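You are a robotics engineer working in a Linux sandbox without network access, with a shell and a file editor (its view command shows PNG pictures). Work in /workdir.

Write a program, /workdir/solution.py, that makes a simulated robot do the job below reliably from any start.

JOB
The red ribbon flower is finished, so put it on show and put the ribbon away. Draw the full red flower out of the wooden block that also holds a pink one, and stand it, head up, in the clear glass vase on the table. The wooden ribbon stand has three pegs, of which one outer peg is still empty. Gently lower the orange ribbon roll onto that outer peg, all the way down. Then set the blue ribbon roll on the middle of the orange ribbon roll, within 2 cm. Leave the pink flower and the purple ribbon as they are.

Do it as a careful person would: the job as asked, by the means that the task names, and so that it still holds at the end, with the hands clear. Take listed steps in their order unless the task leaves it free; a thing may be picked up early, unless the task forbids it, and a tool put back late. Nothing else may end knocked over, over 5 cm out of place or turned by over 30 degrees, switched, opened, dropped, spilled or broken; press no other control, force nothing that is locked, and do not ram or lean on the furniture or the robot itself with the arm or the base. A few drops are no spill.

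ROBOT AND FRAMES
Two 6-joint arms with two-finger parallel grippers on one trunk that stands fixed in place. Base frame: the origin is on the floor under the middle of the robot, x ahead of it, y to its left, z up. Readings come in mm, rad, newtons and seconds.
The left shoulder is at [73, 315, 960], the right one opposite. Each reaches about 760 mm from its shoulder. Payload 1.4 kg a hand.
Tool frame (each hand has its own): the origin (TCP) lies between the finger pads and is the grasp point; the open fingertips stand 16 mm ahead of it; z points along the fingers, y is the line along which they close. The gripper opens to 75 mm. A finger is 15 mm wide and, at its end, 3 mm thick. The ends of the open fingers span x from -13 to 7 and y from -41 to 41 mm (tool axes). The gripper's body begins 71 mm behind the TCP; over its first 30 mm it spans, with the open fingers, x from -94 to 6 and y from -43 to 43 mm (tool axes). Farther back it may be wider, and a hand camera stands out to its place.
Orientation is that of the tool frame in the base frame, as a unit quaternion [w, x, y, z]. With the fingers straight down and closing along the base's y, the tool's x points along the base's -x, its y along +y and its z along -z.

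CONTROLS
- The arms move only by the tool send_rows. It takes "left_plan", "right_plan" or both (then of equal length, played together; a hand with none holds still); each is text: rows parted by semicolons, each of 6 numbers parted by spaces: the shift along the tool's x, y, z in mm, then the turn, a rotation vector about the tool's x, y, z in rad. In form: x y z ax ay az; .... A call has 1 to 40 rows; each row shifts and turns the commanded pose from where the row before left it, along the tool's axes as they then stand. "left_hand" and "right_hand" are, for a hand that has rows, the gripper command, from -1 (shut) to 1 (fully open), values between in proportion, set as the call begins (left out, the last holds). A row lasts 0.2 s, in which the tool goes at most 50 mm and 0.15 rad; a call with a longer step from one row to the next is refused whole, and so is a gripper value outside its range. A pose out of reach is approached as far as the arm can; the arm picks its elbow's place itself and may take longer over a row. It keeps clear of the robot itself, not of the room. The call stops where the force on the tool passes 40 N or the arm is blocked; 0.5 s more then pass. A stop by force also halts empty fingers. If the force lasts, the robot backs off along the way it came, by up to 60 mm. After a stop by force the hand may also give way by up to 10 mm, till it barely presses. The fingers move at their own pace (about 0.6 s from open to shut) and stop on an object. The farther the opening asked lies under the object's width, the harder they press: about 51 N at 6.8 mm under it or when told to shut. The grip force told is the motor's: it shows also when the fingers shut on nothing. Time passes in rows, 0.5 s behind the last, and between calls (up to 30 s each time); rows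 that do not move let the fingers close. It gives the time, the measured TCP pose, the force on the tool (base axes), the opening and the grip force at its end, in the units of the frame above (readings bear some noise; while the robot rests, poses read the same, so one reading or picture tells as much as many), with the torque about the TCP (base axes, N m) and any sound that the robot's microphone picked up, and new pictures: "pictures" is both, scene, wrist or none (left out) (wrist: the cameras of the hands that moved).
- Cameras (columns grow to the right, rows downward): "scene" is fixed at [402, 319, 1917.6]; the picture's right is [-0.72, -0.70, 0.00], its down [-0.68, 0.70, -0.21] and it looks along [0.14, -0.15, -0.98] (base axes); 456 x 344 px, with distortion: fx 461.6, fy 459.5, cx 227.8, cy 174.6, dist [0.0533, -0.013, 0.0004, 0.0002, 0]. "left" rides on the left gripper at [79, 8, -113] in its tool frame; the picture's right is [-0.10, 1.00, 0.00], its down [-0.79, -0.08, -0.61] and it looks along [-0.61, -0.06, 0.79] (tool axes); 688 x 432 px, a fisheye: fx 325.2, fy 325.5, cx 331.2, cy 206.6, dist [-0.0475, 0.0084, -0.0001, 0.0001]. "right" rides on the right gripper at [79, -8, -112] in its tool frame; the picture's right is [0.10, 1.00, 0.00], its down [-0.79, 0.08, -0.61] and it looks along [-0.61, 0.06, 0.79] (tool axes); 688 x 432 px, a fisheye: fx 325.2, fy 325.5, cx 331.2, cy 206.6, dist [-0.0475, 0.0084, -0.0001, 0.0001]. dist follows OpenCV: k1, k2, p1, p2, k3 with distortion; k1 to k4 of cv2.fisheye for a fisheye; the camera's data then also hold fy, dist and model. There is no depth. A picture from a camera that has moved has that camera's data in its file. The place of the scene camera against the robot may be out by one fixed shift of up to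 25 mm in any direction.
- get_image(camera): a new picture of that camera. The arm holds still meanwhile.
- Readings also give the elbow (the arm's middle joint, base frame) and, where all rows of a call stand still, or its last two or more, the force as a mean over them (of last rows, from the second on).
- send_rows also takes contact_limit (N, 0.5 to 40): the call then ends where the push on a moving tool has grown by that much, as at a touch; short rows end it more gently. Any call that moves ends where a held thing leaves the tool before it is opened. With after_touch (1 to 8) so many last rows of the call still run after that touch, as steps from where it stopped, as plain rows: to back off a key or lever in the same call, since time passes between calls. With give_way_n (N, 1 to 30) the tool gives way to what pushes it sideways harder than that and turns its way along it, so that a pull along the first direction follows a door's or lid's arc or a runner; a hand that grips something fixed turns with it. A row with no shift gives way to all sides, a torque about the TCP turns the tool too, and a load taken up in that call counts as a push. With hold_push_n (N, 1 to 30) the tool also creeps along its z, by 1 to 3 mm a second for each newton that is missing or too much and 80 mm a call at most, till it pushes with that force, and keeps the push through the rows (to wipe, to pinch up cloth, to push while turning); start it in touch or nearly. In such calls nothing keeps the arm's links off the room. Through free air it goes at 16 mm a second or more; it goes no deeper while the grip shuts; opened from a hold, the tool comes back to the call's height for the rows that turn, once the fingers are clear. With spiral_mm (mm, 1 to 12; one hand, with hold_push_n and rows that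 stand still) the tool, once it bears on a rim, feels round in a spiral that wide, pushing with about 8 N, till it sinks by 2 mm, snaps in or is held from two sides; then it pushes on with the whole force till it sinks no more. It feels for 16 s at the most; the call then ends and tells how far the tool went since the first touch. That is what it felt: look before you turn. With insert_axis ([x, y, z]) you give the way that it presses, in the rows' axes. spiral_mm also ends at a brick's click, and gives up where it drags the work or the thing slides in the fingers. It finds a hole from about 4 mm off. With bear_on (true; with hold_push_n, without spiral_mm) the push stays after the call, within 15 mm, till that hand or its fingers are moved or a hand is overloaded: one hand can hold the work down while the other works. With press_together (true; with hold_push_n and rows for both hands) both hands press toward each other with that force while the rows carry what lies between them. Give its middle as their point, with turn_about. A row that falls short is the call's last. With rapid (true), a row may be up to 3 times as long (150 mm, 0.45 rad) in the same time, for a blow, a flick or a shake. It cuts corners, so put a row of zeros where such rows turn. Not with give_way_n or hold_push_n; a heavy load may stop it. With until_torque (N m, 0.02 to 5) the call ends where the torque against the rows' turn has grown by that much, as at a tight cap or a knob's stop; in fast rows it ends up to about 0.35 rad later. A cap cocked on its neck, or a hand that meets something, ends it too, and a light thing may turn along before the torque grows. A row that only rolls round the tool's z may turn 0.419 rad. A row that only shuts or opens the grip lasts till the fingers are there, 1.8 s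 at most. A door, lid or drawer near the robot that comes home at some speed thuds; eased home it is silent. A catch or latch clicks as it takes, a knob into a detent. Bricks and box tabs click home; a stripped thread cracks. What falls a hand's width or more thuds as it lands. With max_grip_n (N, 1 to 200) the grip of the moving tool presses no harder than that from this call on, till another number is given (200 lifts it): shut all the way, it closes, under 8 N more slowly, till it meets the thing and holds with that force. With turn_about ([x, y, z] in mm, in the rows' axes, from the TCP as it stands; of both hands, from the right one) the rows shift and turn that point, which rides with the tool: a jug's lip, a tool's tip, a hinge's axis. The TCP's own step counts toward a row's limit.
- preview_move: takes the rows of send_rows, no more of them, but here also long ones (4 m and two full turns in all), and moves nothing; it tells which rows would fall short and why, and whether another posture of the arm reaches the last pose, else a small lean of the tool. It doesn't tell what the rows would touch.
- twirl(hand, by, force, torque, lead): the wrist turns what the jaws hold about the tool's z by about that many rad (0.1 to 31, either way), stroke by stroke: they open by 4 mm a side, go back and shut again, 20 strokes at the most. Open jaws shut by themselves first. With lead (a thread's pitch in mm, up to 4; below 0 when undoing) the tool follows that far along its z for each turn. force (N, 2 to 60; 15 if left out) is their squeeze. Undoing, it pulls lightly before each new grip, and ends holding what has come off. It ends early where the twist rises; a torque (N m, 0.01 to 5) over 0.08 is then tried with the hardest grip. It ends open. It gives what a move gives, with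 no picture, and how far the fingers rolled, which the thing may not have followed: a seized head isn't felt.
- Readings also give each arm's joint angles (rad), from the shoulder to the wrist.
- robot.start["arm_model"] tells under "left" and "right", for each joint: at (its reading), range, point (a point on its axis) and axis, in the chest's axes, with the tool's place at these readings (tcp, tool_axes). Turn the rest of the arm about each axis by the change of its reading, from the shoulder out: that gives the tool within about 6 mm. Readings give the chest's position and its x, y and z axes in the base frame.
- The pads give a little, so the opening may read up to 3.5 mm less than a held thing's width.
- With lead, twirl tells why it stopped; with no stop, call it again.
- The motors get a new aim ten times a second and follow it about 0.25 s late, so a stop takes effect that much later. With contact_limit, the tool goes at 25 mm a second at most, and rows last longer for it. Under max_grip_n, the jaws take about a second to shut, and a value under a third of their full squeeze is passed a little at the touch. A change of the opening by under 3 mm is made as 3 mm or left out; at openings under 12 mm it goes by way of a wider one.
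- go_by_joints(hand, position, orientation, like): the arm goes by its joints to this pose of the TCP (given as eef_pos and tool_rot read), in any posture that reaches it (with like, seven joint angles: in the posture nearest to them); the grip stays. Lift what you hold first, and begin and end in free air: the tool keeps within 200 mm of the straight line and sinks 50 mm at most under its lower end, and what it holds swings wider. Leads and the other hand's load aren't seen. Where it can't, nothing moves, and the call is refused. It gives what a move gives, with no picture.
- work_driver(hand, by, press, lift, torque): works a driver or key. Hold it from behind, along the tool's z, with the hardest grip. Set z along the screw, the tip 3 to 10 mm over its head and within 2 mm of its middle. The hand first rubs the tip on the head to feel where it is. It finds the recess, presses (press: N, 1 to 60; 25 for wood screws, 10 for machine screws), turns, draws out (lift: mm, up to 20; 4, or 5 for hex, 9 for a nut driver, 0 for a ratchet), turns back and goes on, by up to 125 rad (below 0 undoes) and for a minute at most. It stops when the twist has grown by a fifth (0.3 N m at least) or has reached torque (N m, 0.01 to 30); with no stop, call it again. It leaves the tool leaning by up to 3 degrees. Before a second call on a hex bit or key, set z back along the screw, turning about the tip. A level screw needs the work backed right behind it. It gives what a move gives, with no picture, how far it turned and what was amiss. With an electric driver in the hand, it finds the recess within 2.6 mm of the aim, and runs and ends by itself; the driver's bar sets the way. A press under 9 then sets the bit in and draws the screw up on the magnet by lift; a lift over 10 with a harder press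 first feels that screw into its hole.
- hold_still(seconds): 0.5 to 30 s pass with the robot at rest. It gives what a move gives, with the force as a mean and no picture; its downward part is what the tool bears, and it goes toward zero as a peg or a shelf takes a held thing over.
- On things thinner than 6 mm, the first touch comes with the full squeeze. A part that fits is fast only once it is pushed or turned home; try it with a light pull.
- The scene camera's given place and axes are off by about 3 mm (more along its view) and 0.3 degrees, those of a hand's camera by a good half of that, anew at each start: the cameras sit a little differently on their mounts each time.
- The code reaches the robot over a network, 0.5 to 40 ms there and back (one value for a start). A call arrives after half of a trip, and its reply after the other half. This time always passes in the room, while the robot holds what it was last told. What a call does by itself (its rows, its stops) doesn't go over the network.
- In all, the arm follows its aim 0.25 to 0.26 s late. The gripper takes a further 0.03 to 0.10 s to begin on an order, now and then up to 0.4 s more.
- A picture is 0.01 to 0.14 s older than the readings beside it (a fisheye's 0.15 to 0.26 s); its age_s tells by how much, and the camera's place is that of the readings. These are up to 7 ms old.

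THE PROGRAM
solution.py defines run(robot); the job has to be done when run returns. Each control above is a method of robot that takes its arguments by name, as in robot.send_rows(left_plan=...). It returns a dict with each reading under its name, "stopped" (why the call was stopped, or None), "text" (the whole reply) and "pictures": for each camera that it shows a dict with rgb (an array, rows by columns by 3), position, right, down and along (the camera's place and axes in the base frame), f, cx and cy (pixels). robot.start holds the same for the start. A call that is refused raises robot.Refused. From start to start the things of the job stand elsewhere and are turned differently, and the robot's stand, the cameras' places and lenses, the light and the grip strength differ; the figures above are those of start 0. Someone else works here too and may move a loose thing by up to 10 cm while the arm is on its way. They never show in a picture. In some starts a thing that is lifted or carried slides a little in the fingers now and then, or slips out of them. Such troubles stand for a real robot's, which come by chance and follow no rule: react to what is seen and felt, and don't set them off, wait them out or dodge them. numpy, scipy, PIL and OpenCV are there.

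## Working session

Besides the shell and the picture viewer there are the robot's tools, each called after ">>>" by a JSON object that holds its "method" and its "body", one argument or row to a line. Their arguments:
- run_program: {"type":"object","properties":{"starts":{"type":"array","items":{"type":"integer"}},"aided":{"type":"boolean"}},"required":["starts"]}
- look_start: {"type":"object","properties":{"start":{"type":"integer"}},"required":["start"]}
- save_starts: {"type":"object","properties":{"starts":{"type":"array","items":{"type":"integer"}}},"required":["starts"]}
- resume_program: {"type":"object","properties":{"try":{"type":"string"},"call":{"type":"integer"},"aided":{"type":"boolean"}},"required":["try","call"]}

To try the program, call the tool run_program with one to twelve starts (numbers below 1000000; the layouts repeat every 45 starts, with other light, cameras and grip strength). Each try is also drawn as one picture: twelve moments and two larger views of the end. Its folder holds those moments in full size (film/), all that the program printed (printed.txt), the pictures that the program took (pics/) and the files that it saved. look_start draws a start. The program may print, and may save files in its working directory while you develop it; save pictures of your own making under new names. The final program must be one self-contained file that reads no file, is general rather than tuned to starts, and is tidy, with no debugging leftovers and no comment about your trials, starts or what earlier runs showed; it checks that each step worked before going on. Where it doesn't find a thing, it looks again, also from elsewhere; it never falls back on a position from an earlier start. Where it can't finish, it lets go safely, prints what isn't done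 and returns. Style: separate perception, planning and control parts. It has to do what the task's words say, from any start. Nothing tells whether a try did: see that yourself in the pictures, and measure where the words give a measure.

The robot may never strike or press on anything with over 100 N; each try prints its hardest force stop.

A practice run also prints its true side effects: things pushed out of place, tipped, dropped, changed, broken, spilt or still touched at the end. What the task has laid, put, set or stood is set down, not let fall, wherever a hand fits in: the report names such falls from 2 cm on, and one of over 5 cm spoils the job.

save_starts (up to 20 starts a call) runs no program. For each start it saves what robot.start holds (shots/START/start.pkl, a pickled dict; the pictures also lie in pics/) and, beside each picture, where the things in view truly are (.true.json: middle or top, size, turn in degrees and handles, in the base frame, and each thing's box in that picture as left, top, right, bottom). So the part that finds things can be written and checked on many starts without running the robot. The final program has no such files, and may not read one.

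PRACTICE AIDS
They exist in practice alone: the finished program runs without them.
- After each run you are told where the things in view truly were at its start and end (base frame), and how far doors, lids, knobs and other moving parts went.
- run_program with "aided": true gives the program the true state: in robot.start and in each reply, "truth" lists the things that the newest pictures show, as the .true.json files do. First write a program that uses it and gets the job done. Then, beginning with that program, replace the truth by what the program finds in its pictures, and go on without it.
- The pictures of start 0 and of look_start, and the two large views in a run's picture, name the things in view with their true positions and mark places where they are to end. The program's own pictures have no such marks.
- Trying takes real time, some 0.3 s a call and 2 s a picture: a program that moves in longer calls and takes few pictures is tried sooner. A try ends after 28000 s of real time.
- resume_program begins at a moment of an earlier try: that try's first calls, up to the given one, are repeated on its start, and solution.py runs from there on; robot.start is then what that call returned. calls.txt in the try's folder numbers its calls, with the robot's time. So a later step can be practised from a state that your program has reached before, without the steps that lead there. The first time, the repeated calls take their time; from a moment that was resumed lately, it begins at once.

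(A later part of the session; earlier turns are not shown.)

```bash
cd /workdir && cat src/22_tasks.py src/30_control.py
```

```text
# ----------------------------------------------------------------------------
# Planning: how to take and to bring each thing
# ----------------------------------------------------------------------------

# The stem is taken so far above its foot and so far ahead of the TCP, where the fingers stay clear of the petals.
STEM_GRIP, STEM_AHEAD, STEM_OPENING = 123.0, 4.0, 50.0
STEM_APPROACH = 75.0
STEM_DRAW = 60.0
VASE_LEAN = np.radians(13)
VASE_AHEAD, VASE_HOVER = 7.0, STEM_GRIP + 30
ROLL_GRIP, ROLL_AHEAD = 20.5, 1.0
HOVER = 22.0
CAMERA_IN_TOOL = np.array([79.0, 0.0, -112.5])
LOOK_ABOVE_TOOL = np.radians(18)

Plan = namedtuple("Plan", "merit azimuth tilt swerve", defaults=(0.0,))


def flower_load():
    """Balls that fill the flower in the fingers, in the tool's frame."""
    head = STEM_LENGTH - STEM_GRIP + HEAD_HEIGHT / 2
    stem = [[down, 0, STEM_AHEAD, 12] for down in np.linspace(20, STEM_GRIP - 10, 5)]
    return np.array(stem + [[-head, 0, STEM_AHEAD, HEAD_RADIUS]])


def roll_load(tilt):
    """Balls that fill a roll in the fingers, in the tool's frame."""
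    ring = heading(np.linspace(0, 2 * np.pi, 8, endpoint=False)) * 20 - UP * (ROLL_GRIP - ROLL_HEIGHT / 2)
    return np.column_stack([ring @ tool_axes(0.0, tilt), np.full(len(ring), 14)])


def plan_look(side, target, distance, dips, azimuth, prisms, load=NO_LOAD):
    """A pose near this azimuth from which the camera looks down at the target, clear of the fingers."""
    options = []
    for rank, dip in enumerate(np.radians(dips)):
        tilt = np.pi / 2 - dip - LOOK_ABOVE_TOOL
        camera = tool_axes(0.0, tilt) @ CAMERA_IN_TOOL
        back, up = distance * np.cos(dip) + camera[0], distance * np.sin(dip) - camera[2]
        merit, best = best_azimuth(side, target, tilt, [(back, up)], prisms, load=load,
                                   dislike=lambda azimuths: 8 * (azimuths - azimuth) ** 2)
        options.append((merit - 2 * rank, station(target, best, tilt, back, up)))
    merit, pose = max(options, key=lambda option: option[0])
    if merit < -15:
        raise Trouble("the hand's camera cannot be brought into place")
    return pose


def plan_stem_grip(side, things):
    point, prisms, plans = things["red"] + UP * (FOOT_HEIGHT + STEM_GRIP), obstacles(things, ["red"]), []
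    for tilt, swerve in product(np.radians([93, 90, 87]), np.radians([0, -10, 10])):
        stations = [(STEM_APPROACH * share + STEM_AHEAD, 0, swerve * share) for share in (1, 0.5, 0)]
        merit, azimuth = best_azimuth(side, point, tilt, stations + [(STEM_AHEAD, STEM_DRAW)], prisms, STEM_OPENING)
        plans.append(Plan(merit - 15 * abs(swerve) + 50 * (tilt - np.pi / 2), azimuth, tilt, swerve))
    return max(plans)


def plan_vase_entry(side, tilt, things):
    """The flower will lean away from the hand, which should be away from the pink flower too."""
    def crowding(azimuths):
        heads = things["vase"] + heading(azimuths) * 70
        return 0.5 * np.maximum(2 * HEAD_RADIUS + 20 - np.linalg.norm(heads - things["pink"], axis=1), 0)

    stations = [(-VASE_AHEAD, up) for up in (VASE_HOVER, VASE_HOVER / 2, 0)] + [(30, 10), (70, 20)]
    prisms = obstacles(things, ["red", "vase"])
    point = things["vase"] + UP * VASE_HEIGHT
    return Plan(*best_azimuth(side, point, tilt, stations, prisms, STEM_OPENING, dislike=crowding), tilt)


def plan_flower(things):
    """The arm that has most room both at the block and at the vase."""
    merits = {}
    for side in SHOULDERS:
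        grip = plan_stem_grip(side, things)
        merits[side] = min(grip.merit, plan_vase_entry(side, grip.tilt - VASE_LEAN, things).merit)
    side = max(merits, key=merits.get)
    if merits[side] < -20:
        raise Trouble("neither arm reaches both the flower and the vase")
    return side


def plan_roll_grip(side, tilt, name, things, roll=None):
    """If the roll's pose is known, the tip of its loose end should not lie under a finger."""
    def on_loose_end(azimuths):
        if roll is None:
            return 0
        tip = roll.axes @ heading(np.radians(ROLLS[name].end_arc - 15))
        return 0.5 * ROLLS[name].end_gap * np.cross(heading(azimuths), tip)[:, 2] ** 6

    stations = [(0, 0), (0, 25), (15, 55)]
    point = things[name] + UP * ROLL_GRIP
    return Plan(*best_azimuth(side, point, tilt, stations, obstacles(things, [name]), dislike=on_loose_end), tilt)


def plan_threading(side, tilt, name, things):
    """The other pegs should be in the camera's sight, and not behind the roll."""
    foot, row = peg_foot(things["stand"]), things["stand"].axes[:, 0]
    point = foot + UP * (ROLL_GRIP + (ROLL_HEIGHT if name == "blue" else 0))
    top = TABLE_Z + PEG_TOP + ROLL_GRIP + HOVER - point[2]
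    stations = [(0, top), (0, top / 2), (0, 0), (35, 30)]
    return Plan(*best_azimuth(side, point, tilt, stations, obstacles(things, [name, "peg", "orange"]),
                              dislike=lambda azimuths: 12 * (heading(azimuths) @ row - 0.35) ** 2), tilt)


def plan_roll(name, things):
    """The arm and the tilt for a roll; the less tilt, the better the camera sees its hole."""
    merits = {}
    for side, degrees in product(SHOULDERS, range(32, 60, 2)):
        tilt = np.radians(degrees)
        merit = min(plan_roll_grip(side, tilt, name, things).merit, plan_threading(side, tilt, name, things).merit)
        merits[side, tilt] = merit - 0.3 * (degrees - 32) - 0.8 * max(degrees - 42, 0)
    side, tilt = max(merits, key=merits.get)
    if merits[side, tilt] < -30:
        raise Trouble(f"neither arm reaches both the {name} roll and the peg")
    return side, tilt


# ----------------------------------------------------------------------------
# Control: one arm, its gripper and its camera
# ----------------------------------------------------------------------------

ROWS_PER_CALL = 36
STILL_ROW = "0 0 0 0 0 0"
TRAVEL, CAREFUL, SLOW = 36.0, 14.0, 5.0
GREATEST_LAG = 13.0


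class Hand:
    """An arm.  Its soft joints trail the commanded pose, and the true tool is turned a little against the read one."""

    def __init__(self, robot, side):
        self.robot, self.side, self.reply = robot, side, robot.start
        self.twist = np.eye(3)
        self.command = self._read_pose()
        self.opening, self.load = FULL_OPENING, NO_LOAD

    def _read_pose(self):
        w, x, y, z = self.reply[self.side + "_tool_rot"]
        return Pose(np.array(self.reply[self.side + "_eef_pos"], float), Rotation.from_quat([x, y, z, w]).as_matrix())

    @property
    def pose(self):
        at, axes = self._read_pose()
        return Pose(at, axes @ self.twist)

    @property
    def aim(self):
        return Pose(self.command.at, self.command.axes @ self.twist)

    @property
    def width(self):
        return self.reply[self.side + "_gripper_width"]

    def _row(self, pose):
        """The row that brings the command to this pose, rounded as the robot rounds it."""
        at, axes = self.command
        shift = np.round((pose.at - at) @ axes, 1)
        by = np.round(turn_vector(axes.T @ pose.axes @ self.twist.T), 3)
        self.command = Pose(at + axes @ shift, axes @ turn(by))
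        return " ".join(f"{value:.3f}" for value in (*shift, *by))

    def _send(self, poses, still, **options):
        rows, commands = [], [self.command]
        for pose in poses:
            rows.append(self._row(pose))
            commands.append(self.command)
        self.reply = self.robot.send_rows(**{self.side + "_plan": ";".join(rows + [STILL_ROW] * still)}, **options)
        read, out_of_reach = self._read_pose(), "out of reach" in self.reply["text"]
        if self.reply["stopped"]:
            self.command = min(commands, key=lambda command: np.linalg.norm(command.at - read.at))
        lag = self.command.at - read.at
        if out_of_reach or np.linalg.norm(turn_vector(read.axes.T @ self.command.axes)) > 0.06:
            self.command = read
        elif np.linalg.norm(lag) > GREATEST_LAG:
            self.command = Pose(read.at + unit(lag) * GREATEST_LAG, self.command.axes)
        return not (self.reply["stopped"] or out_of_reach)

    def follow(self, path, **options):
        """Command these poses, a row each; False if the arm stopped short."""
        poses = [Pose(*pose) for pose in zip(*path)]
        return all(self._send(poses[first:first + ROWS_PER_CALL], first + ROWS_PER_CALL >= len(poses), **options)
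                   for first in range(0, len(poses), ROWS_PER_CALL))

    def nudge(self, shift, by=np.zeros(3), step=CAREFUL, **options):
        """Shift and turn the command, in the base's axes."""
        return self.follow(straight(self.aim, Pose(self.aim.at + shift, turn(by) @ self.aim.axes), step), **options)

    def settle(self, goal, tolerance, **options):
        """Lead the command on till the tool itself is at the goal."""
        for _ in range(9):
            shift, by = goal.at - self.pose.at, turn_vector(goal.axes @ self.pose.axes.T)
            if np.linalg.norm(shift) < tolerance and np.linalg.norm(by) < 0.012 * tolerance:
                return True
            if not self.nudge(shift, by, **options):
                break
        return False

    def grip(self, opening, force=200):
        self.opening = opening
        self._send([], 5, max_grip_n=force, **{self.side + "_hand": 2 * opening / FULL_OPENING - 1})

    def look(self):
        """A new picture, with its camera where it truly is."""
        view = View(self.robot.get_image(camera=self.side)["pictures"][self.side])
        view.origin, view.axes = carried(relative(Pose(view.origin, view.axes), self._read_pose()), self.pose)
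        return view

    def level(self, view, seen, trust=1.0):
        """Learn the tool's true turn from a thing that stands upright; the view and the thing's pose follow it."""
        before = self.pose
        self.twist = self.twist @ turn(trust * np.cross(seen.axes[:, 2], UP) @ before.axes)
        view.origin, view.axes = carried(relative(Pose(view.origin, view.axes), before), self.pose)
        return carried(relative(seen, before), self.pose)
```

```bash
cd /workdir && cat src/40_job.py
```

```text
# ----------------------------------------------------------------------------
# The job: what is known of the table, and the ways across it
# ----------------------------------------------------------------------------

PARKED = {side: Pose(np.array([230.0, 480.0 * sign, 1020.0]), tool_axes(sign * np.pi / 4, 0))
          for side, sign in (("left", 1), ("right", -1))}
CLEAR_OF_TABLE = 990.0
LOOKOUTS = [("right", (480, -300)), ("right", (480, -50)), ("left", (480, 130)), ("left", (500, 380))]


def shifted(place, by):
    return Pose(place.at + by, place.axes) if isinstance(place, Pose) else place + by


class Table:
    """Both arms and the places of the things."""

    def __init__(self, robot):
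        self.robot = robot
        self.hands = {side: Hand(robot, side) for side in SHOULDERS}
        self.things, self.moved_by_robot = {}, set()
        self.scene_shift = None

    def clear_view(self):
        for hand in self.hands.values():
            hand.nudge(UP * max(CLEAR_OF_TABLE - hand.aim.at[2], 0), step=TRAVEL)
            hand.follow(sweep(hand.side, hand.aim, PARKED[hand.side], TRAVEL))

    def travel(self, hand, goal, without=()):
        for _ in range(3):
            path = route(hand.side, hand.aim, goal, obstacles(self.things, without), TRAVEL, hand.opening, hand.load)
            if hand.follow(path):
                return
            if hand.reply["stopped"]:
                raise Trouble(f"the {hand.side} arm was stopped on its way")
        raise Trouble(f"the {hand.side} arm does not get there")

    def park(self, but=None):
        for side, hand in self.hands.items():
            if hand is not but and np.linalg.norm(hand.aim.at - PARKED[side].at) > 30:
                self.travel(hand, PARKED[side])

    def look_at(self, hand, target, distance, dips, azimuth):
        self.travel(hand, plan_look(hand.side, target, distance, dips, azimuth, obstacles(self.things), hand.load))
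        return hand.look()

    def scene(self):
        self.park()
        view = View(self.robot.get_image(camera="scene")["pictures"]["scene"])
        if self.scene_shift is not None:
            view.origin = view.origin + self.scene_shift
        return view

    def look_round(self, *needed):
        """Find these things afresh: with the scene camera, else with the hands' cameras from above."""
        missing = set(needed)
        for lookout in [None, None] + LOOKOUTS:
            if lookout is None:
                view = self.scene()
            else:
                hand, target = self.hands[lookout[0]], at_height(lookout[1], TABLE_Z)
                self.park(but=hand)
                view = self.look_at(hand, target, 380, (65, 55, 45), bearing(hand.side, target))
            for name, place in survey(view).items():
                if name not in self.moved_by_robot and (lookout is None or name in missing):
                    self.things[name] = place
                    missing.discard(name)
            if not missing:
                return
        raise Trouble("cannot find: " + ", ".join(sorted(missing)))

    def measured(self, name, pose):
        """Note a pose that a hand's camera showed; the first one tells how far the scene camera is out."""
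        by = at_height(pose.at - self.things[name].at, 0)
        if self.scene_shift is None and np.linalg.norm(by) < 40:
            self.scene_shift = by
            self.things = {other: shifted(place, by) for other, place in self.things.items()}
        self.things[name] = Pose(at_height(pose.at, TABLE_Z), turn(UP * np.arctan2(*pose.axes[1::-1, 0])))

    def take(self, hand, name, load):
        hand.load = load
        self.moved_by_robot.add(name)
        del self.things[name]


# ----------------------------------------------------------------------------
# The job: the flower
# ----------------------------------------------------------------------------

def locate_stem(table, hand):
    """Two points of the red flower's stem, found over the block's hole."""
    things = table.things
    middle = (things["red"] + things["block"].at) / 2 + UP * BLOCK_HEIGHT
    view = table.look_at(hand, middle, 290, (17, 22, 28, 35), plan_stem_grip(hand.side, things).azimuth)
    block = fit_near(view, things["block"], block_outline, 22)
    if block.support < 0.5:
        raise Trouble("the block is not where it was")
    block = hand.level(view, block)
    to_hole = block.axes[:, 0] * HOLE_PITCH * np.sign(block.axes[:, 0] @ (things["red"] - things["pink"]))
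    hole = block.at + to_hole
    stem = find_stem(view, hole + UP * (BLOCK_HEIGHT + 5), hole + UP * STEM_LENGTH, 13)
    if stem is None:
        raise Trouble("the red flower's stem is not seen")
    table.measured("block", block)
    table.things.update(red=at_height(stem[1], TABLE_Z), pink=at_height(block.at - to_hole, TABLE_Z))
    return stem


def holds_flower(hand):
    ends = (hand.pose.at + hand.pose.axes @ [down, 0, STEM_AHEAD] for down in (15, 70))
    return find_stem(hand.look(), *ends, 8) is not None


def draw_flower(table, hand):
    """Take the stem so that it comes upright in its hole, and draw it out; returns the tool's tilt."""
    low, high = locate_stem(table, hand)
    lean = unit(high - low)
    plan = plan_stem_grip(hand.side, table.things)

    def approach(share):
        in_hole = low - (high - low) * 20 / (high - low)[2]
        point = at_height(in_hole, TABLE_Z + FOOT_HEIGHT + STEM_GRIP)
        return station(point, plan.azimuth, plan.tilt, STEM_AHEAD + STEM_APPROACH * share, 0, plan.swerve * share)

    hand.grip(STEM_OPENING)
    table.travel(hand, approach(1))
    try:
        hand.settle(approach(1), 4)
        for share, tolerance in ((0.45, 2.5), (0.15, 1.5), (0, 1.2)):
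            view = hand.look()
            stem = find_stem(view, low, high, 24)
            if stem is None:
                raise Trouble("the red flower's stem is not where it was")
            hand.level(view, Pose(low, turn(np.cross(lean, unit(stem[1] - stem[0])))))
            low, high = find_stem(view, low, high, 24) or stem
            hand.settle(approach(share), tolerance)
        hand.grip(0)
        hand.nudge(UP * (STEM_DRAW + 10), step=SLOW)
        if not holds_flower(hand):
            raise Trouble("the fingers missed the stem")
    except Trouble:
        hand.grip(STEM_OPENING)
        hand.nudge(approach(1).at - approach(0).at)
        raise
    table.take(hand, "red", flower_load())
    return plan.tilt


def locate_rim(table, hand, tilt):
    """The middle of the vase's rim, seen from above."""
    for attempt in range(3):
        if attempt:
            table.look_round("vase")
        guess = table.things["vase"]
        azimuth = plan_vase_entry(hand.side, tilt, table.things).azimuth
        view = table.look_at(hand, guess + UP * VASE_HEIGHT, 240, (45, 40, 35, 30), azimuth)
        found = find_vase(view, guess, 130)
        rim = fit_near(view, Pose((guess if found is None else found) + UP * VASE_HEIGHT, np.eye(3)), rim_outline, 8)
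        if rim.support > 0.5:
            table.things["vase"] = at_height(hand.level(view, rim, 0.7).at, TABLE_Z)
            return table.things["vase"] + UP * VASE_HEIGHT
    raise Trouble("the vase is not seen")


def stand_flower(table, hand, tilt):
    """Lower the flower, leaning away from the hand, till it stands on the vase's floor."""
    rim, checked = locate_rim(table, hand, tilt), False
    for _ in range(3):
        plan = plan_vase_entry(hand.side, tilt, table.things)

        def entry(up):
            return station(rim, plan.azimuth, tilt, -VASE_AHEAD - 0.12 * up, up)

        table.travel(hand, entry(VASE_HOVER))
        if not holds_flower(hand):
            raise Trouble("the flower has slipped out of the fingers")
        hand.settle(entry(VASE_HOVER), 5)
        for _ in range(3):
            if hand.nudge(entry(24).at - hand.pose.at, step=SLOW, contact_limit=8):
                break
        view = hand.look()
        seen = fit_near(view, Pose(rim, np.eye(3)), rim_outline, 10)
        if seen.support > 0.45 and level_distance(seen.at, rim) < 20:
            rim = hand.level(view, seen, 0.7).at
            break
        if checked and hand.pose.at[2] < rim[2] + 35:
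            break
        hand.nudge(entry(VASE_HOVER + 8).at - hand.pose.at)
        last, rim = rim, locate_rim(table, hand, tilt)
        checked = level_distance(last, rim) < 8
    else:
        raise Trouble("the stem does not go into the vase")
    hand.settle(entry(12), 3, step=SLOW)
    for _ in range(2):
        if hand.settle(entry(2), 2, step=2, contact_limit=4) or hand.pose.at[2] < rim[2] + 7:
            break
    hand.grip(20)
    hand.load = NO_LOAD
    hand.nudge(UP * 14 - hand.pose.axes[:, 2] * 70)
    table.things["red"] = table.things["vase"] + heading(plan.azimuth) * 55


def show_flower(table):
    table.look_round("red", "pink", "block", "vase")
    hand = table.hands[plan_flower(table.things)]
    table.park(but=hand)
    tilt = draw_flower(table, hand)
    stand_flower(table, hand, tilt - VASE_LEAN)
    head = find_head(table.scene(), "red", table.things["vase"], 150)
    if head is None or level_distance(head, table.things["vase"]) > 95:
        raise Trouble("the flower is not seen standing in the vase")
    table.things["red"] = head
    table.moved_by_robot.add("vase")


# ----------------------------------------------------------------------------
# The job: the rolls
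# ----------------------------------------------------------------------------

ROLL_FORCE = 45
ALL_ROUND = np.radians(np.arange(0, 360, 40))
# Where the hole is tried, in mm ahead and to the left of where it is seen, when the roll comes to rest on the peg.
PEG_SEARCH = [(0, 0), (1.3, 0), (-1.3, 0), (0, 1.3), (0, -1.3), (2.6, 0), (-2.6, 0)]


def rolls_under(name):
    return 1 if name == "blue" else 0


def see_stand(table, hand, view, name, spread):
    """The stand's pose in this view, or None."""
    stand = fit_near(view, table.things["stand"], lambda eye: stand_outline(eye, rolls_under(name)), spread)
    if stand.support < 0.35:
        return None
    stand = hand.level(view, stand)
    table.measured("stand", stand)
    return stand


def locate_stand(table, hand, name, tilt):
    for attempt in range(3):
        if attempt:
            table.look_round("stand")
        azimuth = plan_threading(hand.side, tilt, name, table.things).azimuth
        view = table.look_at(hand, peg_foot(table.things["stand"], -0.6) + UP * 25, 270, (38, 32, 26), azimuth)
        if see_stand(table, hand, view, name, 20):
            return
    raise Trouble("the ribbon stand is not seen")


def see_roll(table, hand, view, name, guess=None):
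    """The pose of the roll that lies on the table."""
    roll = guess and fit_roll(view, name, guess, (0,), (6, 0.04))
    if not roll or roll.support < 0.55:
        at = find_roll(view, name, near=table.things[name], span=160)
        roll = at is not None and fit_roll(view, name, Pose(at, np.eye(3)), ALL_ROUND, (8, 0.04))
    if not roll or roll.support < 0.45:
        raise Trouble(f"the {name} roll is not where it was")
    roll = hand.level(view, roll, 0.6)
    table.things[name] = at_height(roll.at, TABLE_Z)
    return roll


def pick_roll(table, hand, name, tilt):
    """Take the roll by its sides and lift it; returns its pose in the tool's frame."""
    azimuth = plan_roll_grip(hand.side, tilt, name, table.things).azimuth
    hand.grip(FULL_OPENING)
    roll = see_roll(table, hand, table.look_at(hand, table.things[name] + UP * 12, 220, (42, 35, 28), azimuth), name)
    for _ in range(4):
        planned_for = roll.at
        azimuth = plan_roll_grip(hand.side, tilt, name, table.things, roll).azimuth
        table.travel(hand, station(roll.at + UP * ROLL_GRIP, azimuth, tilt, 15, 55))
        for back, up, tolerance in ((5, 30, 3), (ROLL_AHEAD, 10, 2), (ROLL_AHEAD, 0, 1.3)):
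            roll = see_roll(table, hand, hand.look(), name, roll)
            if level_distance(roll.at, planned_for) > 20:
                break
            hand.settle(station(roll.at + UP * ROLL_GRIP, azimuth, tilt, back, up), tolerance, step=8)
        else:
            break
    else:
        raise Trouble(f"the {name} roll does not stay in place")
    held = relative(roll, hand.pose)
    hand.grip(0, ROLL_FORCE)
    if holds_roll(hand, name):
        hand.nudge(UP * 55, step=8)
    if not holds_roll(hand, name):
        hand.grip(FULL_OPENING)
        raise Trouble(f"the fingers missed the {name} roll")
    table.take(hand, name, roll_load(tilt))
    return see_held_roll(hand, hand.look(), name, Pose(held.at * [1, 0, 1], held.axes), (0, -0.3, 0.3))


def holds_roll(hand, name):
    return abs(hand.width - 2 * ROLLS[name].radius) < 7


def see_held_roll(hand, view, name, held, turns=(0,)):
    if not holds_roll(hand, name):
        raise Trouble(f"the {name} roll has slipped out of the fingers")
    roll = fit_roll(view, name, carried(held, hand.pose), turns, (3, 0.06))
    if roll.support < 0.4:
        raise Trouble(f"the {name} roll is not seen well in the fingers")
    return relative(roll, hand.pose)


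class Threading:
    """Brings a held roll down its peg, steered by pictures that show both."""

    def __init__(self, table, hand, name, held):
        self.table, self.hand, self.name, self.held = table, hand, name, held
        self.stand = table.things["stand"]
        self.rest = STAND_HEIGHT + rolls_under(name) * ROLLS["orange"].height

    def measure(self, spread=0):
        """Look; False if the stand is not seen."""
        view = self.hand.look()
        stand = see_stand(self.table, self.hand, view, self.name, spread)
        self.held = see_held_roll(self.hand, view, self.name, self.held)
        self.stand = stand or self.stand
        return stand is not None

    @property
    def height(self):
        """Of the roll's underside over the table."""
        return relative(carried(self.held, self.hand.pose), self.stand).at[2]

    def errors(self, offset=(0, 0)):
        """The level shift and the turn that bring the roll's hole in line with the peg."""
        roll, left = carried(self.held, self.hand.pose), self.hand.pose.axes[:, 1]
        on_axis = peg_foot(self.stand) + self.stand.axes[:, 2] * (self.height - STAND_HEIGHT)
        shift = on_axis - roll.at + offset[0] * np.cross(left, UP) + offset[1] * left
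        return at_height(shift, 0), np.cross(roll.axes[:, 2], self.stand.axes[:, 2])

    def come_over_peg(self, tilt):
        for _ in range(3):
            azimuth = plan_threading(self.hand.side, tilt, self.name, self.table.things).azimuth
            axes = tool_axes(azimuth, tilt)
            axes = turn(np.cross(axes @ self.held.axes[:, 2], UP)) @ axes
            top = at_height(peg_foot(self.table.things["stand"]), TABLE_Z + PEG_TOP + HOVER)
            self.table.travel(self.hand, Pose(top - axes @ self.held.at, axes))
            if self.measure(12):
                return
            locate_stand(self.table, self.hand, self.name, tilt)
        raise Trouble("the peg is not seen under the roll")

    def enter(self, offset):
        """Line the hole up and ease it over the peg's top; False if the roll comes to rest there."""
        free_lag = None
        for _ in range(45):
            gap, (shift, by) = self.height - PEG_TOP, self.errors(offset)
            lag = self.hand.pose.at[2] - self.hand.aim.at[2]
            if gap < -5:
                return True
            if gap > 2.5 or free_lag is None:
                free_lag = lag
            elif lag > free_lag + 4:
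                return False
            miss, askew = np.linalg.norm(shift), np.linalg.norm(by) > (0.025 if gap > 6 else 0.06)
            if gap > 6:
                down = min(gap - 4.5, 6) if miss < 0.25 * gap and not askew else 0
            else:
                down = 1.6 if miss < 0.6 or gap < -1.5 else 0
            self.hand.nudge(shift * (0.9 if miss > 1 else 0.7) - UP * down, by * 0.8 * askew, SLOW)
            self.measure()
        return False

    def slide_down(self, offset):
        """Lower the roll along the peg till it rests; False if it sticks on the way."""
        stops = 0
        for _ in range(25):
            left, (shift, by) = self.height - self.rest, self.errors(offset)
            if left < 0.8 or (stops > 1 and left < 4):
                return True
            if stops > 3:
                break
            down = min(left - 4, 13) if left > 7 else min(left + 0.3, 3)
            self.hand.nudge(0.7 * shift - UP * down, by * 0.5 * (np.linalg.norm(by) > 0.035), 3, contact_limit=6)
            self.measure()
            stops = stops + 1 if self.height - self.rest > left - 0.3 * down else 0
        return False

    def lift_off(self):
        self.hand.nudge(UP * (PEG_TOP + HOVER + 12 - self.height), step=8)

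    def run(self, tilt):
        self.come_over_peg(tilt)
        try:
            for offset in PEG_SEARCH:
                if self.enter(offset) and self.slide_down(offset):
                    return carried(self.held, self.hand.pose)
                self.lift_off()
                self.measure(8)
        except Trouble:
            self.lift_off()
            raise
        raise Trouble(f"the {self.name} roll does not go down the peg")


def put_roll_away(table, name):
    table.look_round(name, "stand")
    side, tilt = plan_roll(name, table.things)
    hand = table.hands[side]
    table.park(but=hand)
    locate_stand(table, hand, name, tilt)
    threading = Threading(table, hand, name, pick_roll(table, hand, name, tilt))
    roll = threading.run(tilt)
    hand.grip(FULL_OPENING)
    hand.load = NO_LOAD
    hand.nudge(UP * 25 - hand.pose.axes[:, 2] * 45)
    view = hand.look()
    stand = see_stand(table, hand, view, name, 0) or threading.stand
    seen = fit_roll(view, name, roll, (0,), (6, 0.04))
    if seen.support < 0.35 or np.linalg.norm(relative(seen, stand).at - [-PEG_PITCH, 0, threading.rest]) > 7:
        raise Trouble(f"the {name} roll is not seen resting on the peg")


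def run(robot):
    table = Table(robot)
    table.clear_view()
    for step in (show_flower, lambda table: put_roll_away(table, "orange"), lambda table: put_roll_away(table, "blue")):
        try:
            step(table)
        except Trouble as trouble:
            print(trouble)
            return
    table.park()
```

>>> {"method": "run_program", "body": {
  "starts": [1,11],
  "aided": true
}}

```text
start 1: the program ran to its end; ended at 58 s after 32 calls; force stops 0; side effects: none; picture: runs/017_start1/film.png
truly, at the start (base frame, mm): finished flower middle [571.0, 180.0, 868.0], turned -90.0 degrees; glass vase middle [522.0, 49.0, 825.0], turned 7.0 degrees; ribbon roll middle [483.0, -401.0, 772.0], turned -131.0 degrees; third ribbon stand peg top [580.0, -265.0, 776.0], turned -90.0 degrees; ribbon roll middle [483.0, -111.0, 772.0], turned -130.0 degrees; glued petal middle [405.0, 206.0, 954.0], its own corners [[415.0, 203.0, 949.0], [408.0, 218.0, 962.0], [393.0, 211.0, 962.0], [400.0, 196.0, 949.0]], 84% lying open; finished flower middle [421.0, 180.0, 868.0], turned -90.0 degrees; glued petal middle [433.0, 203.0, 955.0], its own corners [[436.0, 192.0, 951.0], [445.0, 205.0, 965.0], [432.0, 215.0, 964.0], [423.0, 202.0, 950.0]], 78% lying open; glued petal middle [416.0, 200.0, 966.0], its own corners [[424.0, 197.0, 959.0], [423.0, 203.0, 979.0], [407.0, 203.0, 978.0], [408.0, 196.0, 958.0]], 42% lying open; glued petal middle [389.0, 183.0, 954.0], its own corners [[396.0, 191.0, 949.0], [381.0, 193.0, 963.0], [379.0, 176.0, 962.0], [395.0, 174.0, 949.0]], 84% lying open; glued petal middle [396.0, 180.0, 965.0], its own corners [[400.0, 188.0, 958.0], [393.0, 188.0, 977.0], [393.0, 172.0, 977.0], [400.0, 172.0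, 958.0]], 44% lying open; glued petal middle [436.0, 180.0, 967.0], its own corners [[433.0, 172.0, 959.0], [439.0, 172.0, 979.0], [438.0, 188.0, 979.0], [433.0, 188.0, 959.0]], 37% lying open; glued petal middle [445.0, 176.0, 956.0], its own corners [[437.0, 169.0, 950.0], [452.0, 167.0, 965.0], [454.0, 183.0, 966.0], [440.0, 185.0, 950.0]], 80% lying open; glued petal middle [401.0, 156.0, 954.0], its own corners [[398.0, 166.0, 948.0], [389.0, 154.0, 963.0], [403.0, 144.0, 963.0], [412.0, 158.0, 950.0]], 82% lying open; glued petal middle [415.0, 161.0, 966.0], its own corners [[407.0, 164.0, 958.0], [406.0, 158.0, 978.0], [422.0, 157.0, 979.0], [424.0, 163.0, 959.0]], 38% lying open; glued petal middle [426.0, 154.0, 955.0], its own corners [[416.0, 157.0, 950.0], [421.0, 142.0, 964.0], [437.0, 148.0, 965.0], [432.0, 163.0, 951.0]], 81% lying open
truly, at the end (base frame, mm): finished flower middle [536.0, 57.0, 858.0], turned -9.0 degrees; glass vase middle [522.0, 49.0, 825.0], turned 7.0 degrees; ribbon roll middle [483.0, -401.0, 772.0], turned -131.0 degrees; third ribbon stand peg top [580.0, -265.0, 776.0], turned -90.0 degrees; ribbon roll middle [483.0, -111.0, 772.0], turned -130.0 degrees; glued petal middle [545.0, 66.0, 947.0], its own corners [[551.0, 72.0, 942.0], [538.0, 69.0, 959.0], [540.0, 59.0, 958.0], [554.0, 63.0, 943.0]], 48% lying open; glued petal middle [551.0, 93.0, 941.0], its own corners [[559.0, 93.0, 932.0], [553.0, 106.0, 947.0], [544.0, 95.0, 954.0], [549.0, 82.0, 938.0]], 64% lying open; glued petal middle [591.0, 53.0, 930.0], its own corners [[579.0, 51.0, 930.0], [596.0, 43.0, 939.0], [606.0, 54.0, 932.0], [589.0, 63.0, 923.0]], 86% lying open; glued petal middle [573.0, 101.0, 928.0], its own corners [[578.0, 92.0, 922.0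], [585.0, 110.0, 931.0], [570.0, 113.0, 937.0], [563.0, 95.0, 928.0]], 90% lying open; glued petal middle [577.0, 94.0, 942.0], its own corners [[581.0, 88.0, 932.0], [590.0, 98.0, 949.0], [575.0, 100.0, 955.0], [566.0, 91.0, 938.0]], 54% lying open; glued petal middle [593.0, 73.0, 939.0], its own corners [[587.0, 64.0, 935.0], [600.0, 67.0, 950.0], [602.0, 83.0, 946.0], [588.0, 80.0, 931.0]], 69% lying open; glued petal middle [425.0, 154.0, 955.0], its own corners [[415.0, 157.0, 950.0], [420.0, 142.0, 964.0], [435.0, 148.0, 965.0], [431.0, 163.0, 951.0]], 77% lying open; glued petal middle [400.0, 156.0, 954.0], its own corners [[397.0, 166.0, 948.0], [388.0, 154.0, 963.0], [402.0, 144.0, 963.0], [411.0, 158.0, 950.0]], 83% lying open; glued petal middle [414.0, 161.0, 966.0], its own corners [[406.0, 164.0, 958.0], [405.0, 158.0, 978.0], [421.0, 157.0, 979.0], [423.0, 163.0, 959.0]], 38% lying open; glued petal middle [443.0, 176.0, 956.0], its own corners [[436.0, 169.0, 950.0], [451.0, 167.0, 965.0], [452.0, 183.0, 966.0], [438.0, 185.0, 950.0]], 80% lying open; finished flower middle [419.0, 180.0, 868.0], turned -90.0 degrees
there is no free way for the arm

start 11: the program ran to its end; ended at 87 s after 51 calls; force stops 0; side effects: none; picture: runs/017_start11/film.png
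truly, at the start (base frame, mm): finished flower middle [521.0, 330.0, 868.0], turned -90.0 degrees; glass vase middle [465.0, 178.0, 825.0], turned 41.0 degrees; ribbon roll middle [369.0, -235.0, 772.0], turned 64.0 degrees; third ribbon stand peg top [530.0, -115.0, 776.0], turned -90.0 degrees; ribbon roll middle [358.0, -15.0, 772.0], turned -40.0 degrees; ribbon end middle [346.0, -225.0, 773.0], its own corners [[374.0, -207.0, 760.0], [342.0, -257.0, 760.0], [341.0, -257.0, 785.0], [374.0, -207.0, 785.0]], 15% lying open; glued petal middle [355.0, 356.0, 954.0], its own corners [[365.0, 353.0, 949.0], [358.0, 368.0, 962.0], [343.0, 361.0, 962.0], [350.0, 346.0, 949.0]], 84% lying open; glued petal middle [383.0, 353.0, 955.0], its own corners [[386.0, 342.0, 951.0], [395.0, 355.0, 965.0], [382.0, 365.0, 964.0], [373.0, 352.0, 950.0]], 78% lying open; glued petal middle [366.0, 350.0, 966.0], its own corners [[374.0, 347.0, 959.0], [373.0, 353.0, 979.0], [357.0, 353.0, 978.0], [358.0, 346.0, 958.0]], 42% lying open; glued petal middle [339.0, 333.0, 954.0], its own corners [[346.0, 341.0, 949.0], [331.0, 343.0, 963.0], [329.0, 326.0, 962.0], [345.0, 324.0, 949.0]], 84% lying open; finished flower middle [371.0, 330.0, 868.0], turned -90.0 degrees; glued petal middle [346.0, 330.0, 965.0], its own corners [[350.0, 338.0, 958.0], [343.0, 338.0, 977.0], [343.0, 322.0, 977.0], [350.0, 322.0, 958.0]], 44% lying open; glued petal middle [386.0, 330.0, 967.0], its own corners [[383.0, 322.0, 959.0], [389.0, 322.0, 979.0], [388.0, 338.0, 979.0], [383.0, 338.0, 959.0]], 37% lying open; glued petal middle [395.0, 326.0, 956.0], its own corners [[387.0, 319.0, 950.0], [402.0, 317.0, 965.0], [404.0, 333.0, 966.0], [390.0, 335.0, 950.0]], 80% lying open; glued petal middle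 [351.0, 306.0, 954.0], its own corners [[348.0, 316.0, 948.0], [339.0, 304.0, 963.0], [353.0, 294.0, 963.0], [362.0, 308.0, 950.0]], 82% lying open; glued petal middle [365.0, 311.0, 966.0], its own corners [[357.0, 314.0, 958.0], [356.0, 308.0, 978.0], [372.0, 307.0, 979.0], [374.0, 313.0, 959.0]], 38% lying open
truly, at the end (base frame, mm): finished flower middle [472.0, 192.0, 858.0], turned 6.0 degrees; glass vase middle [465.0, 178.0, 825.0], turned 41.0 degrees; ribbon roll middle [369.0, -235.0, 772.0], turned 64.0 degrees; third ribbon stand peg top [530.0, -115.0, 776.0], turned -90.0 degrees; ribbon roll middle [358.0, -15.0, 772.0], turned -40.0 degrees; glued petal middle [476.0, 209.0, 947.0], its own corners [[478.0, 217.0, 941.0], [467.0, 212.0, 958.0], [474.0, 205.0, 960.0], [485.0, 207.0, 942.0]], 43% lying open; glued petal middle [473.0, 235.0, 939.0], its own corners [[481.0, 237.0, 930.0], [471.0, 249.0, 944.0], [465.0, 235.0, 952.0], [474.0, 223.0, 937.0]], 66% lying open; glued petal middle [483.0, 224.0, 952.0], its own corners [[482.0, 230.0, 942.0], [483.0, 236.0, 962.0], [486.0, 220.0, 967.0], [486.0, 214.0, 947.0]], 25% lying open; glued petal middle [493.0, 249.0, 926.0], its own corners [[500.0, 241.0, 921.0], [502.0, 260.0, 929.0], [486.0, 259.0, 934.0], [485.0, 240.0, 927.0]], 94% lying open; glued petal middle [523.0, 208.0, 931.0], its own corners [[512.0, 203.0, 931.0], [530.0, 199.0, 941.0], [536.0, 213.0, 934.0], [519.0, 216.0, 924.0]], 83% lying open; glued petal middle [498.0, 243.0, 940.0], its own corners [[504.0, 239.0, 932.0], [508.0, 251.0, 948.0], [493.0, 249.0, 954.0], [488.0, 238.0, 937.0]], 57% lying open; glued petal middle [519.0, 227.0, 939.0], its own corners [[515.0, 217.0, 936.0], [527.0, 224.0, 951.0], [524.0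, 240.0, 947.0], [513.0, 232.0, 931.0]], 66% lying open; glued petal middle [376.0, 303.0, 955.0], its own corners [[366.0, 307.0, 950.0], [370.0, 292.0, 964.0], [386.0, 298.0, 965.0], [381.0, 312.0, 951.0]], 81% lying open; glued petal middle [351.0, 306.0, 954.0], its own corners [[347.0, 316.0, 948.0], [339.0, 303.0, 963.0], [352.0, 294.0, 963.0], [362.0, 307.0, 950.0]], 83% lying open; glued petal middle [364.0, 310.0, 966.0], its own corners [[357.0, 314.0, 958.0], [355.0, 308.0, 978.0], [372.0, 307.0, 979.0], [373.0, 313.0, 959.0]], 38% lying open; glued petal middle [394.0, 326.0, 956.0], its own corners [[387.0, 318.0, 950.0], [401.0, 316.0, 965.0], [403.0, 333.0, 966.0], [389.0, 335.0, 950.0]], 80% lying open
there is no free way for the arm
```

```bash
cd /workdir && cut -c1-170 runs/017_start1/calls.log; echo; cut -c1-170 runs/017_start11/calls.log | tail -45
```

```text
1 l 4 [396.5, 300.7, 986.0] Fz -2.3 w 75.0 t 1.5 
2 l 9 [231.5, 480.9, 1018.5] Fz 0.2 w 75.0 t 3.8 
3 r 4 [396.5, -299.4, 985.9] Fz -2.0 w 75.0 t 5.1 
4 r 9 [233.4, -480.5, 1019.1] Fz 0.5 w 75.0 t 7.5 
5 IMG scene
   > survey orange[ 484. -404.  760.] blue[ 482. -118.  760.] vase[518.  40. 760.] pink[414. 172. 760.] purple[ 576. -102.  760.] stand[ 577.4 -186.6  760. ] yaw 90 block
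   > plan_flower left
   > == draw_flower
6 l 21 [486.6, 304.7, 896.7] Fz -1.0 w 75.0 t 15.5 
7 IMG left
   > fit_near at [500.3 180.4 749.6] lean [-1.4 -2.6] yaw -3 sup 1.00
   > find_stem (array([569.5, 169.1, 810.1]), array([565.2, 167.2, 923.1]))
8 l 5 [487.3, 304.6, 895.9] Fz -0.06 w 50.1 t 18.6 
9 l 7 [541.0, 243.8, 899.3] Fz 2.4 w 50.1 t 20.5 
10 l 2 [537.8, 241.0, 895.2] Fz 1.8 w 50.1 t 21.4 
11 IMG left
   > find_stem (array([584.8, 175.1, 810.8]), array([578.3, 172.3, 923.7]))
   > find_stem (array([583.3, 174.7, 810.7]), array([578.7, 172.6, 923.7]))
12 l 5 [563.4, 209.8, 890.9] Fz 1.8 w 50.1 t 23.3 
13 l 2 [568.7, 209.7, 894.9] Fz 0.9 w 50.1 t 24.2 
14 IMG left
   > find_stem (array([583.8, 174.9, 810.7]), array([578.5, 172.5, 923.7]))
   > find_stem (array([583.1, 174.6, 810.7]), array([578.7, 172.6, 923.7]))
15 l 3 [577.2, 188.4, 893.4] Fz 2.6 w 50.1 t 25.6 
16 IMG left
   > find_stem (array([582.9, 174.5, 810.7]), array([578.6, 172.6, 923.7]))
   > find_stem (array([582.9, 174.5, 810.7]), array([578.6, 172.6, 923.7]))
17 l 2 [582.5, 177.3, 894.0] Fz 1.9 w 50.1 t 27.0 
18 l 2 [582.1, 177.7, 892.6] Fz 1.4 w 50.1 t 27.9 
19 l 2 [582.7, 178.6, 894.1] Fz 1.3 w 50.1 t 28.8 
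20 l 5 [582.5, 178.3, 894.4] Fz 1.72 w 1.2 t 30.7 
21 l 16 [583.6, 178.9, 952.5] Fz -3.0 w 1.2 t 34.5 
22 IMG left
   > find_stem (array([583.8, 174.7, 937.5]), array([583.8, 174.8, 882.5]))
   > == stand_flower
   > == locate_rim
23 l 24 [463.8, 54.6, 995.9] Fz -2.3 w 1.2 t 40.8 
24 IMG left
   > fit_near at [531.1  48.  889.9] lean [-3.  -0.1] yaw -0 sup 0.92
25 l 13 [553.4, 54.8, 1042.3] Fz 1.0 w 1.0 t 45.0 
26 IMG left
   > find_stem (array([ 554.1,   53.4, 1026.8]), array([541.8,  49.8, 973.3]))
27 l 27 [537.0, 51.3, 921.9] Fz 1.8 w 1.0 t 51.0 
28 IMG left
   > fit_near at [523.   46.1 891.1] lean [ 1.  -0.4] yaw 0 sup 0.70
29 l 5 [530.6, 48.0, 900.6] Fz 1.5 w 1.0 t 53.1 
30 l 5 [530.5, 48.5, 897.1] Fz -1.3 w 1.0 t 54.3 ["stopped in row 3 (left hand): the force on the tool changed by as much as was asked; the commanded pose now lies on the
31 l 5 [530.1, 48.4, 897.1] Fz 0.44 w 20.2 t 56.0 
32 l 7 [467.0, 26.3, 923.1] Fz -1.6 w 20.2 t 58.0 
   > TROUBLE there is no free way for the arm

20 l 2 [530.4, 340.8, 887.0] Fz -1.8 w 50.0 t 31.0 
21 l 2 [531.3, 341.3, 894.8] Fz 0.3 w 50.0 t 31.9 
22 IMG left
   > find_stem (array([537. , 326.6, 809.9]), array([533.2, 324. , 922.9]))
   > find_stem (array([537.2, 326.7, 809.9]), array([533.2, 323.9, 922.9]))
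23 l 2 [534.5, 331.5, 895.3] Fz 0.0 w 50.0 t 33.2 
24 l 2 [535.0, 330.9, 895.2] Fz 1.2 w 50.0 t 34.1 
25 l 2 [536.5, 330.8, 896.5] Fz 2.3 w 50.0 t 35.1 
26 l 2 [535.9, 330.7, 889.3] Fz -0.7 w 50.0 t 36.0 
27 l 2 [536.7, 330.8, 895.9] Fz 0.7 w 50.0 t 36.9 
28 l 2 [536.6, 330.8, 896.6] Fz 0.8 w 50.0 t 37.9 
29 l 2 [536.8, 330.4, 896.8] Fz 1.2 w 50.0 t 38.8 
30 l 2 [535.3, 330.0, 889.7] Fz -0.3 w 50.0 t 39.7 
31 l 2 [534.6, 329.5, 895.1] Fz 0.7 w 50.0 t 40.7 
32 l 5 [535.5, 330.1, 895.3] Fz 0.61 w 1.2 t 42.6 
33 l 16 [535.3, 330.0, 955.7] Fz -4.4 w 1.2 t 46.3 
34 IMG left
   > find_stem (array([536.4, 326.1, 940.7]), array([535.8, 325.6, 885.7]))
   > == stand_flower
   > == locate_rim
35 l 25 [412.8, 150.0, 1002.3] Fz 2.3 w 1.2 t 52.6 
36 IMG left
   > fit_near at [461.7 191.5 879.4] lean [ 2.6 -5.9] yaw 0 sup 0.84
37 l 12 [487.4, 191.6, 1042.3] Fz 1.5 w 1.2 t 56.5 
38 IMG left
   > find_stem (array([ 488.2,  190.2, 1026.8]), array([476.2, 184.3, 973.5]))
39 l 27 [473.8, 186.3, 920.7] Fz 2.4 w 1.2 t 62.5 
40 IMG left
   > fit_near at [456.3 175.8 884.1] lean [-1.5 -1.8] yaw -0 sup 0.23
41 l 11 [488.1, 195.0, 1041.2] Fz -1.8 w 1.2 t 65.9 
   > == locate_rim
42 l 12 [418.6, 161.2, 997.3] Fz -0.3 w 1.2 t 69.2 
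43 IMG left
   > fit_near at [465.7 185.1 880.3] lean [ 0.9 -1.8] yaw 0 sup 0.88
44 l 12 [488.8, 191.5, 1044.2] Fz 0.2 w 1.2 t 73.1 
45 IMG left
   > find_stem (array([ 489.7,  189.8, 1028.7]), array([477.7, 183.7, 975.4]))
46 l 28 [475.7, 186.9, 919.1] Fz 2.2 w 1.2 t 79.4 
47 IMG left
   > fit_near at [473.9 186.4 888.6] lean [-0.7 -1.4] yaw 0 sup 0.17
48 l 5 [473.1, 185.8, 900.4] Fz 2.4 w 1.2 t 81.5 
49 l 6 [474.1, 184.5, 893.3] Fz 3.3 w 1.2 t 83.2 
50 l 5 [474.0, 184.3, 893.3] Fz 1.77 w 20.2 t 84.9 
51 l 7 [411.0, 157.5, 914.2] Fz -4.0 w 20.2 t 86.9 
   > TROUBLE there is no free way for the arm
```

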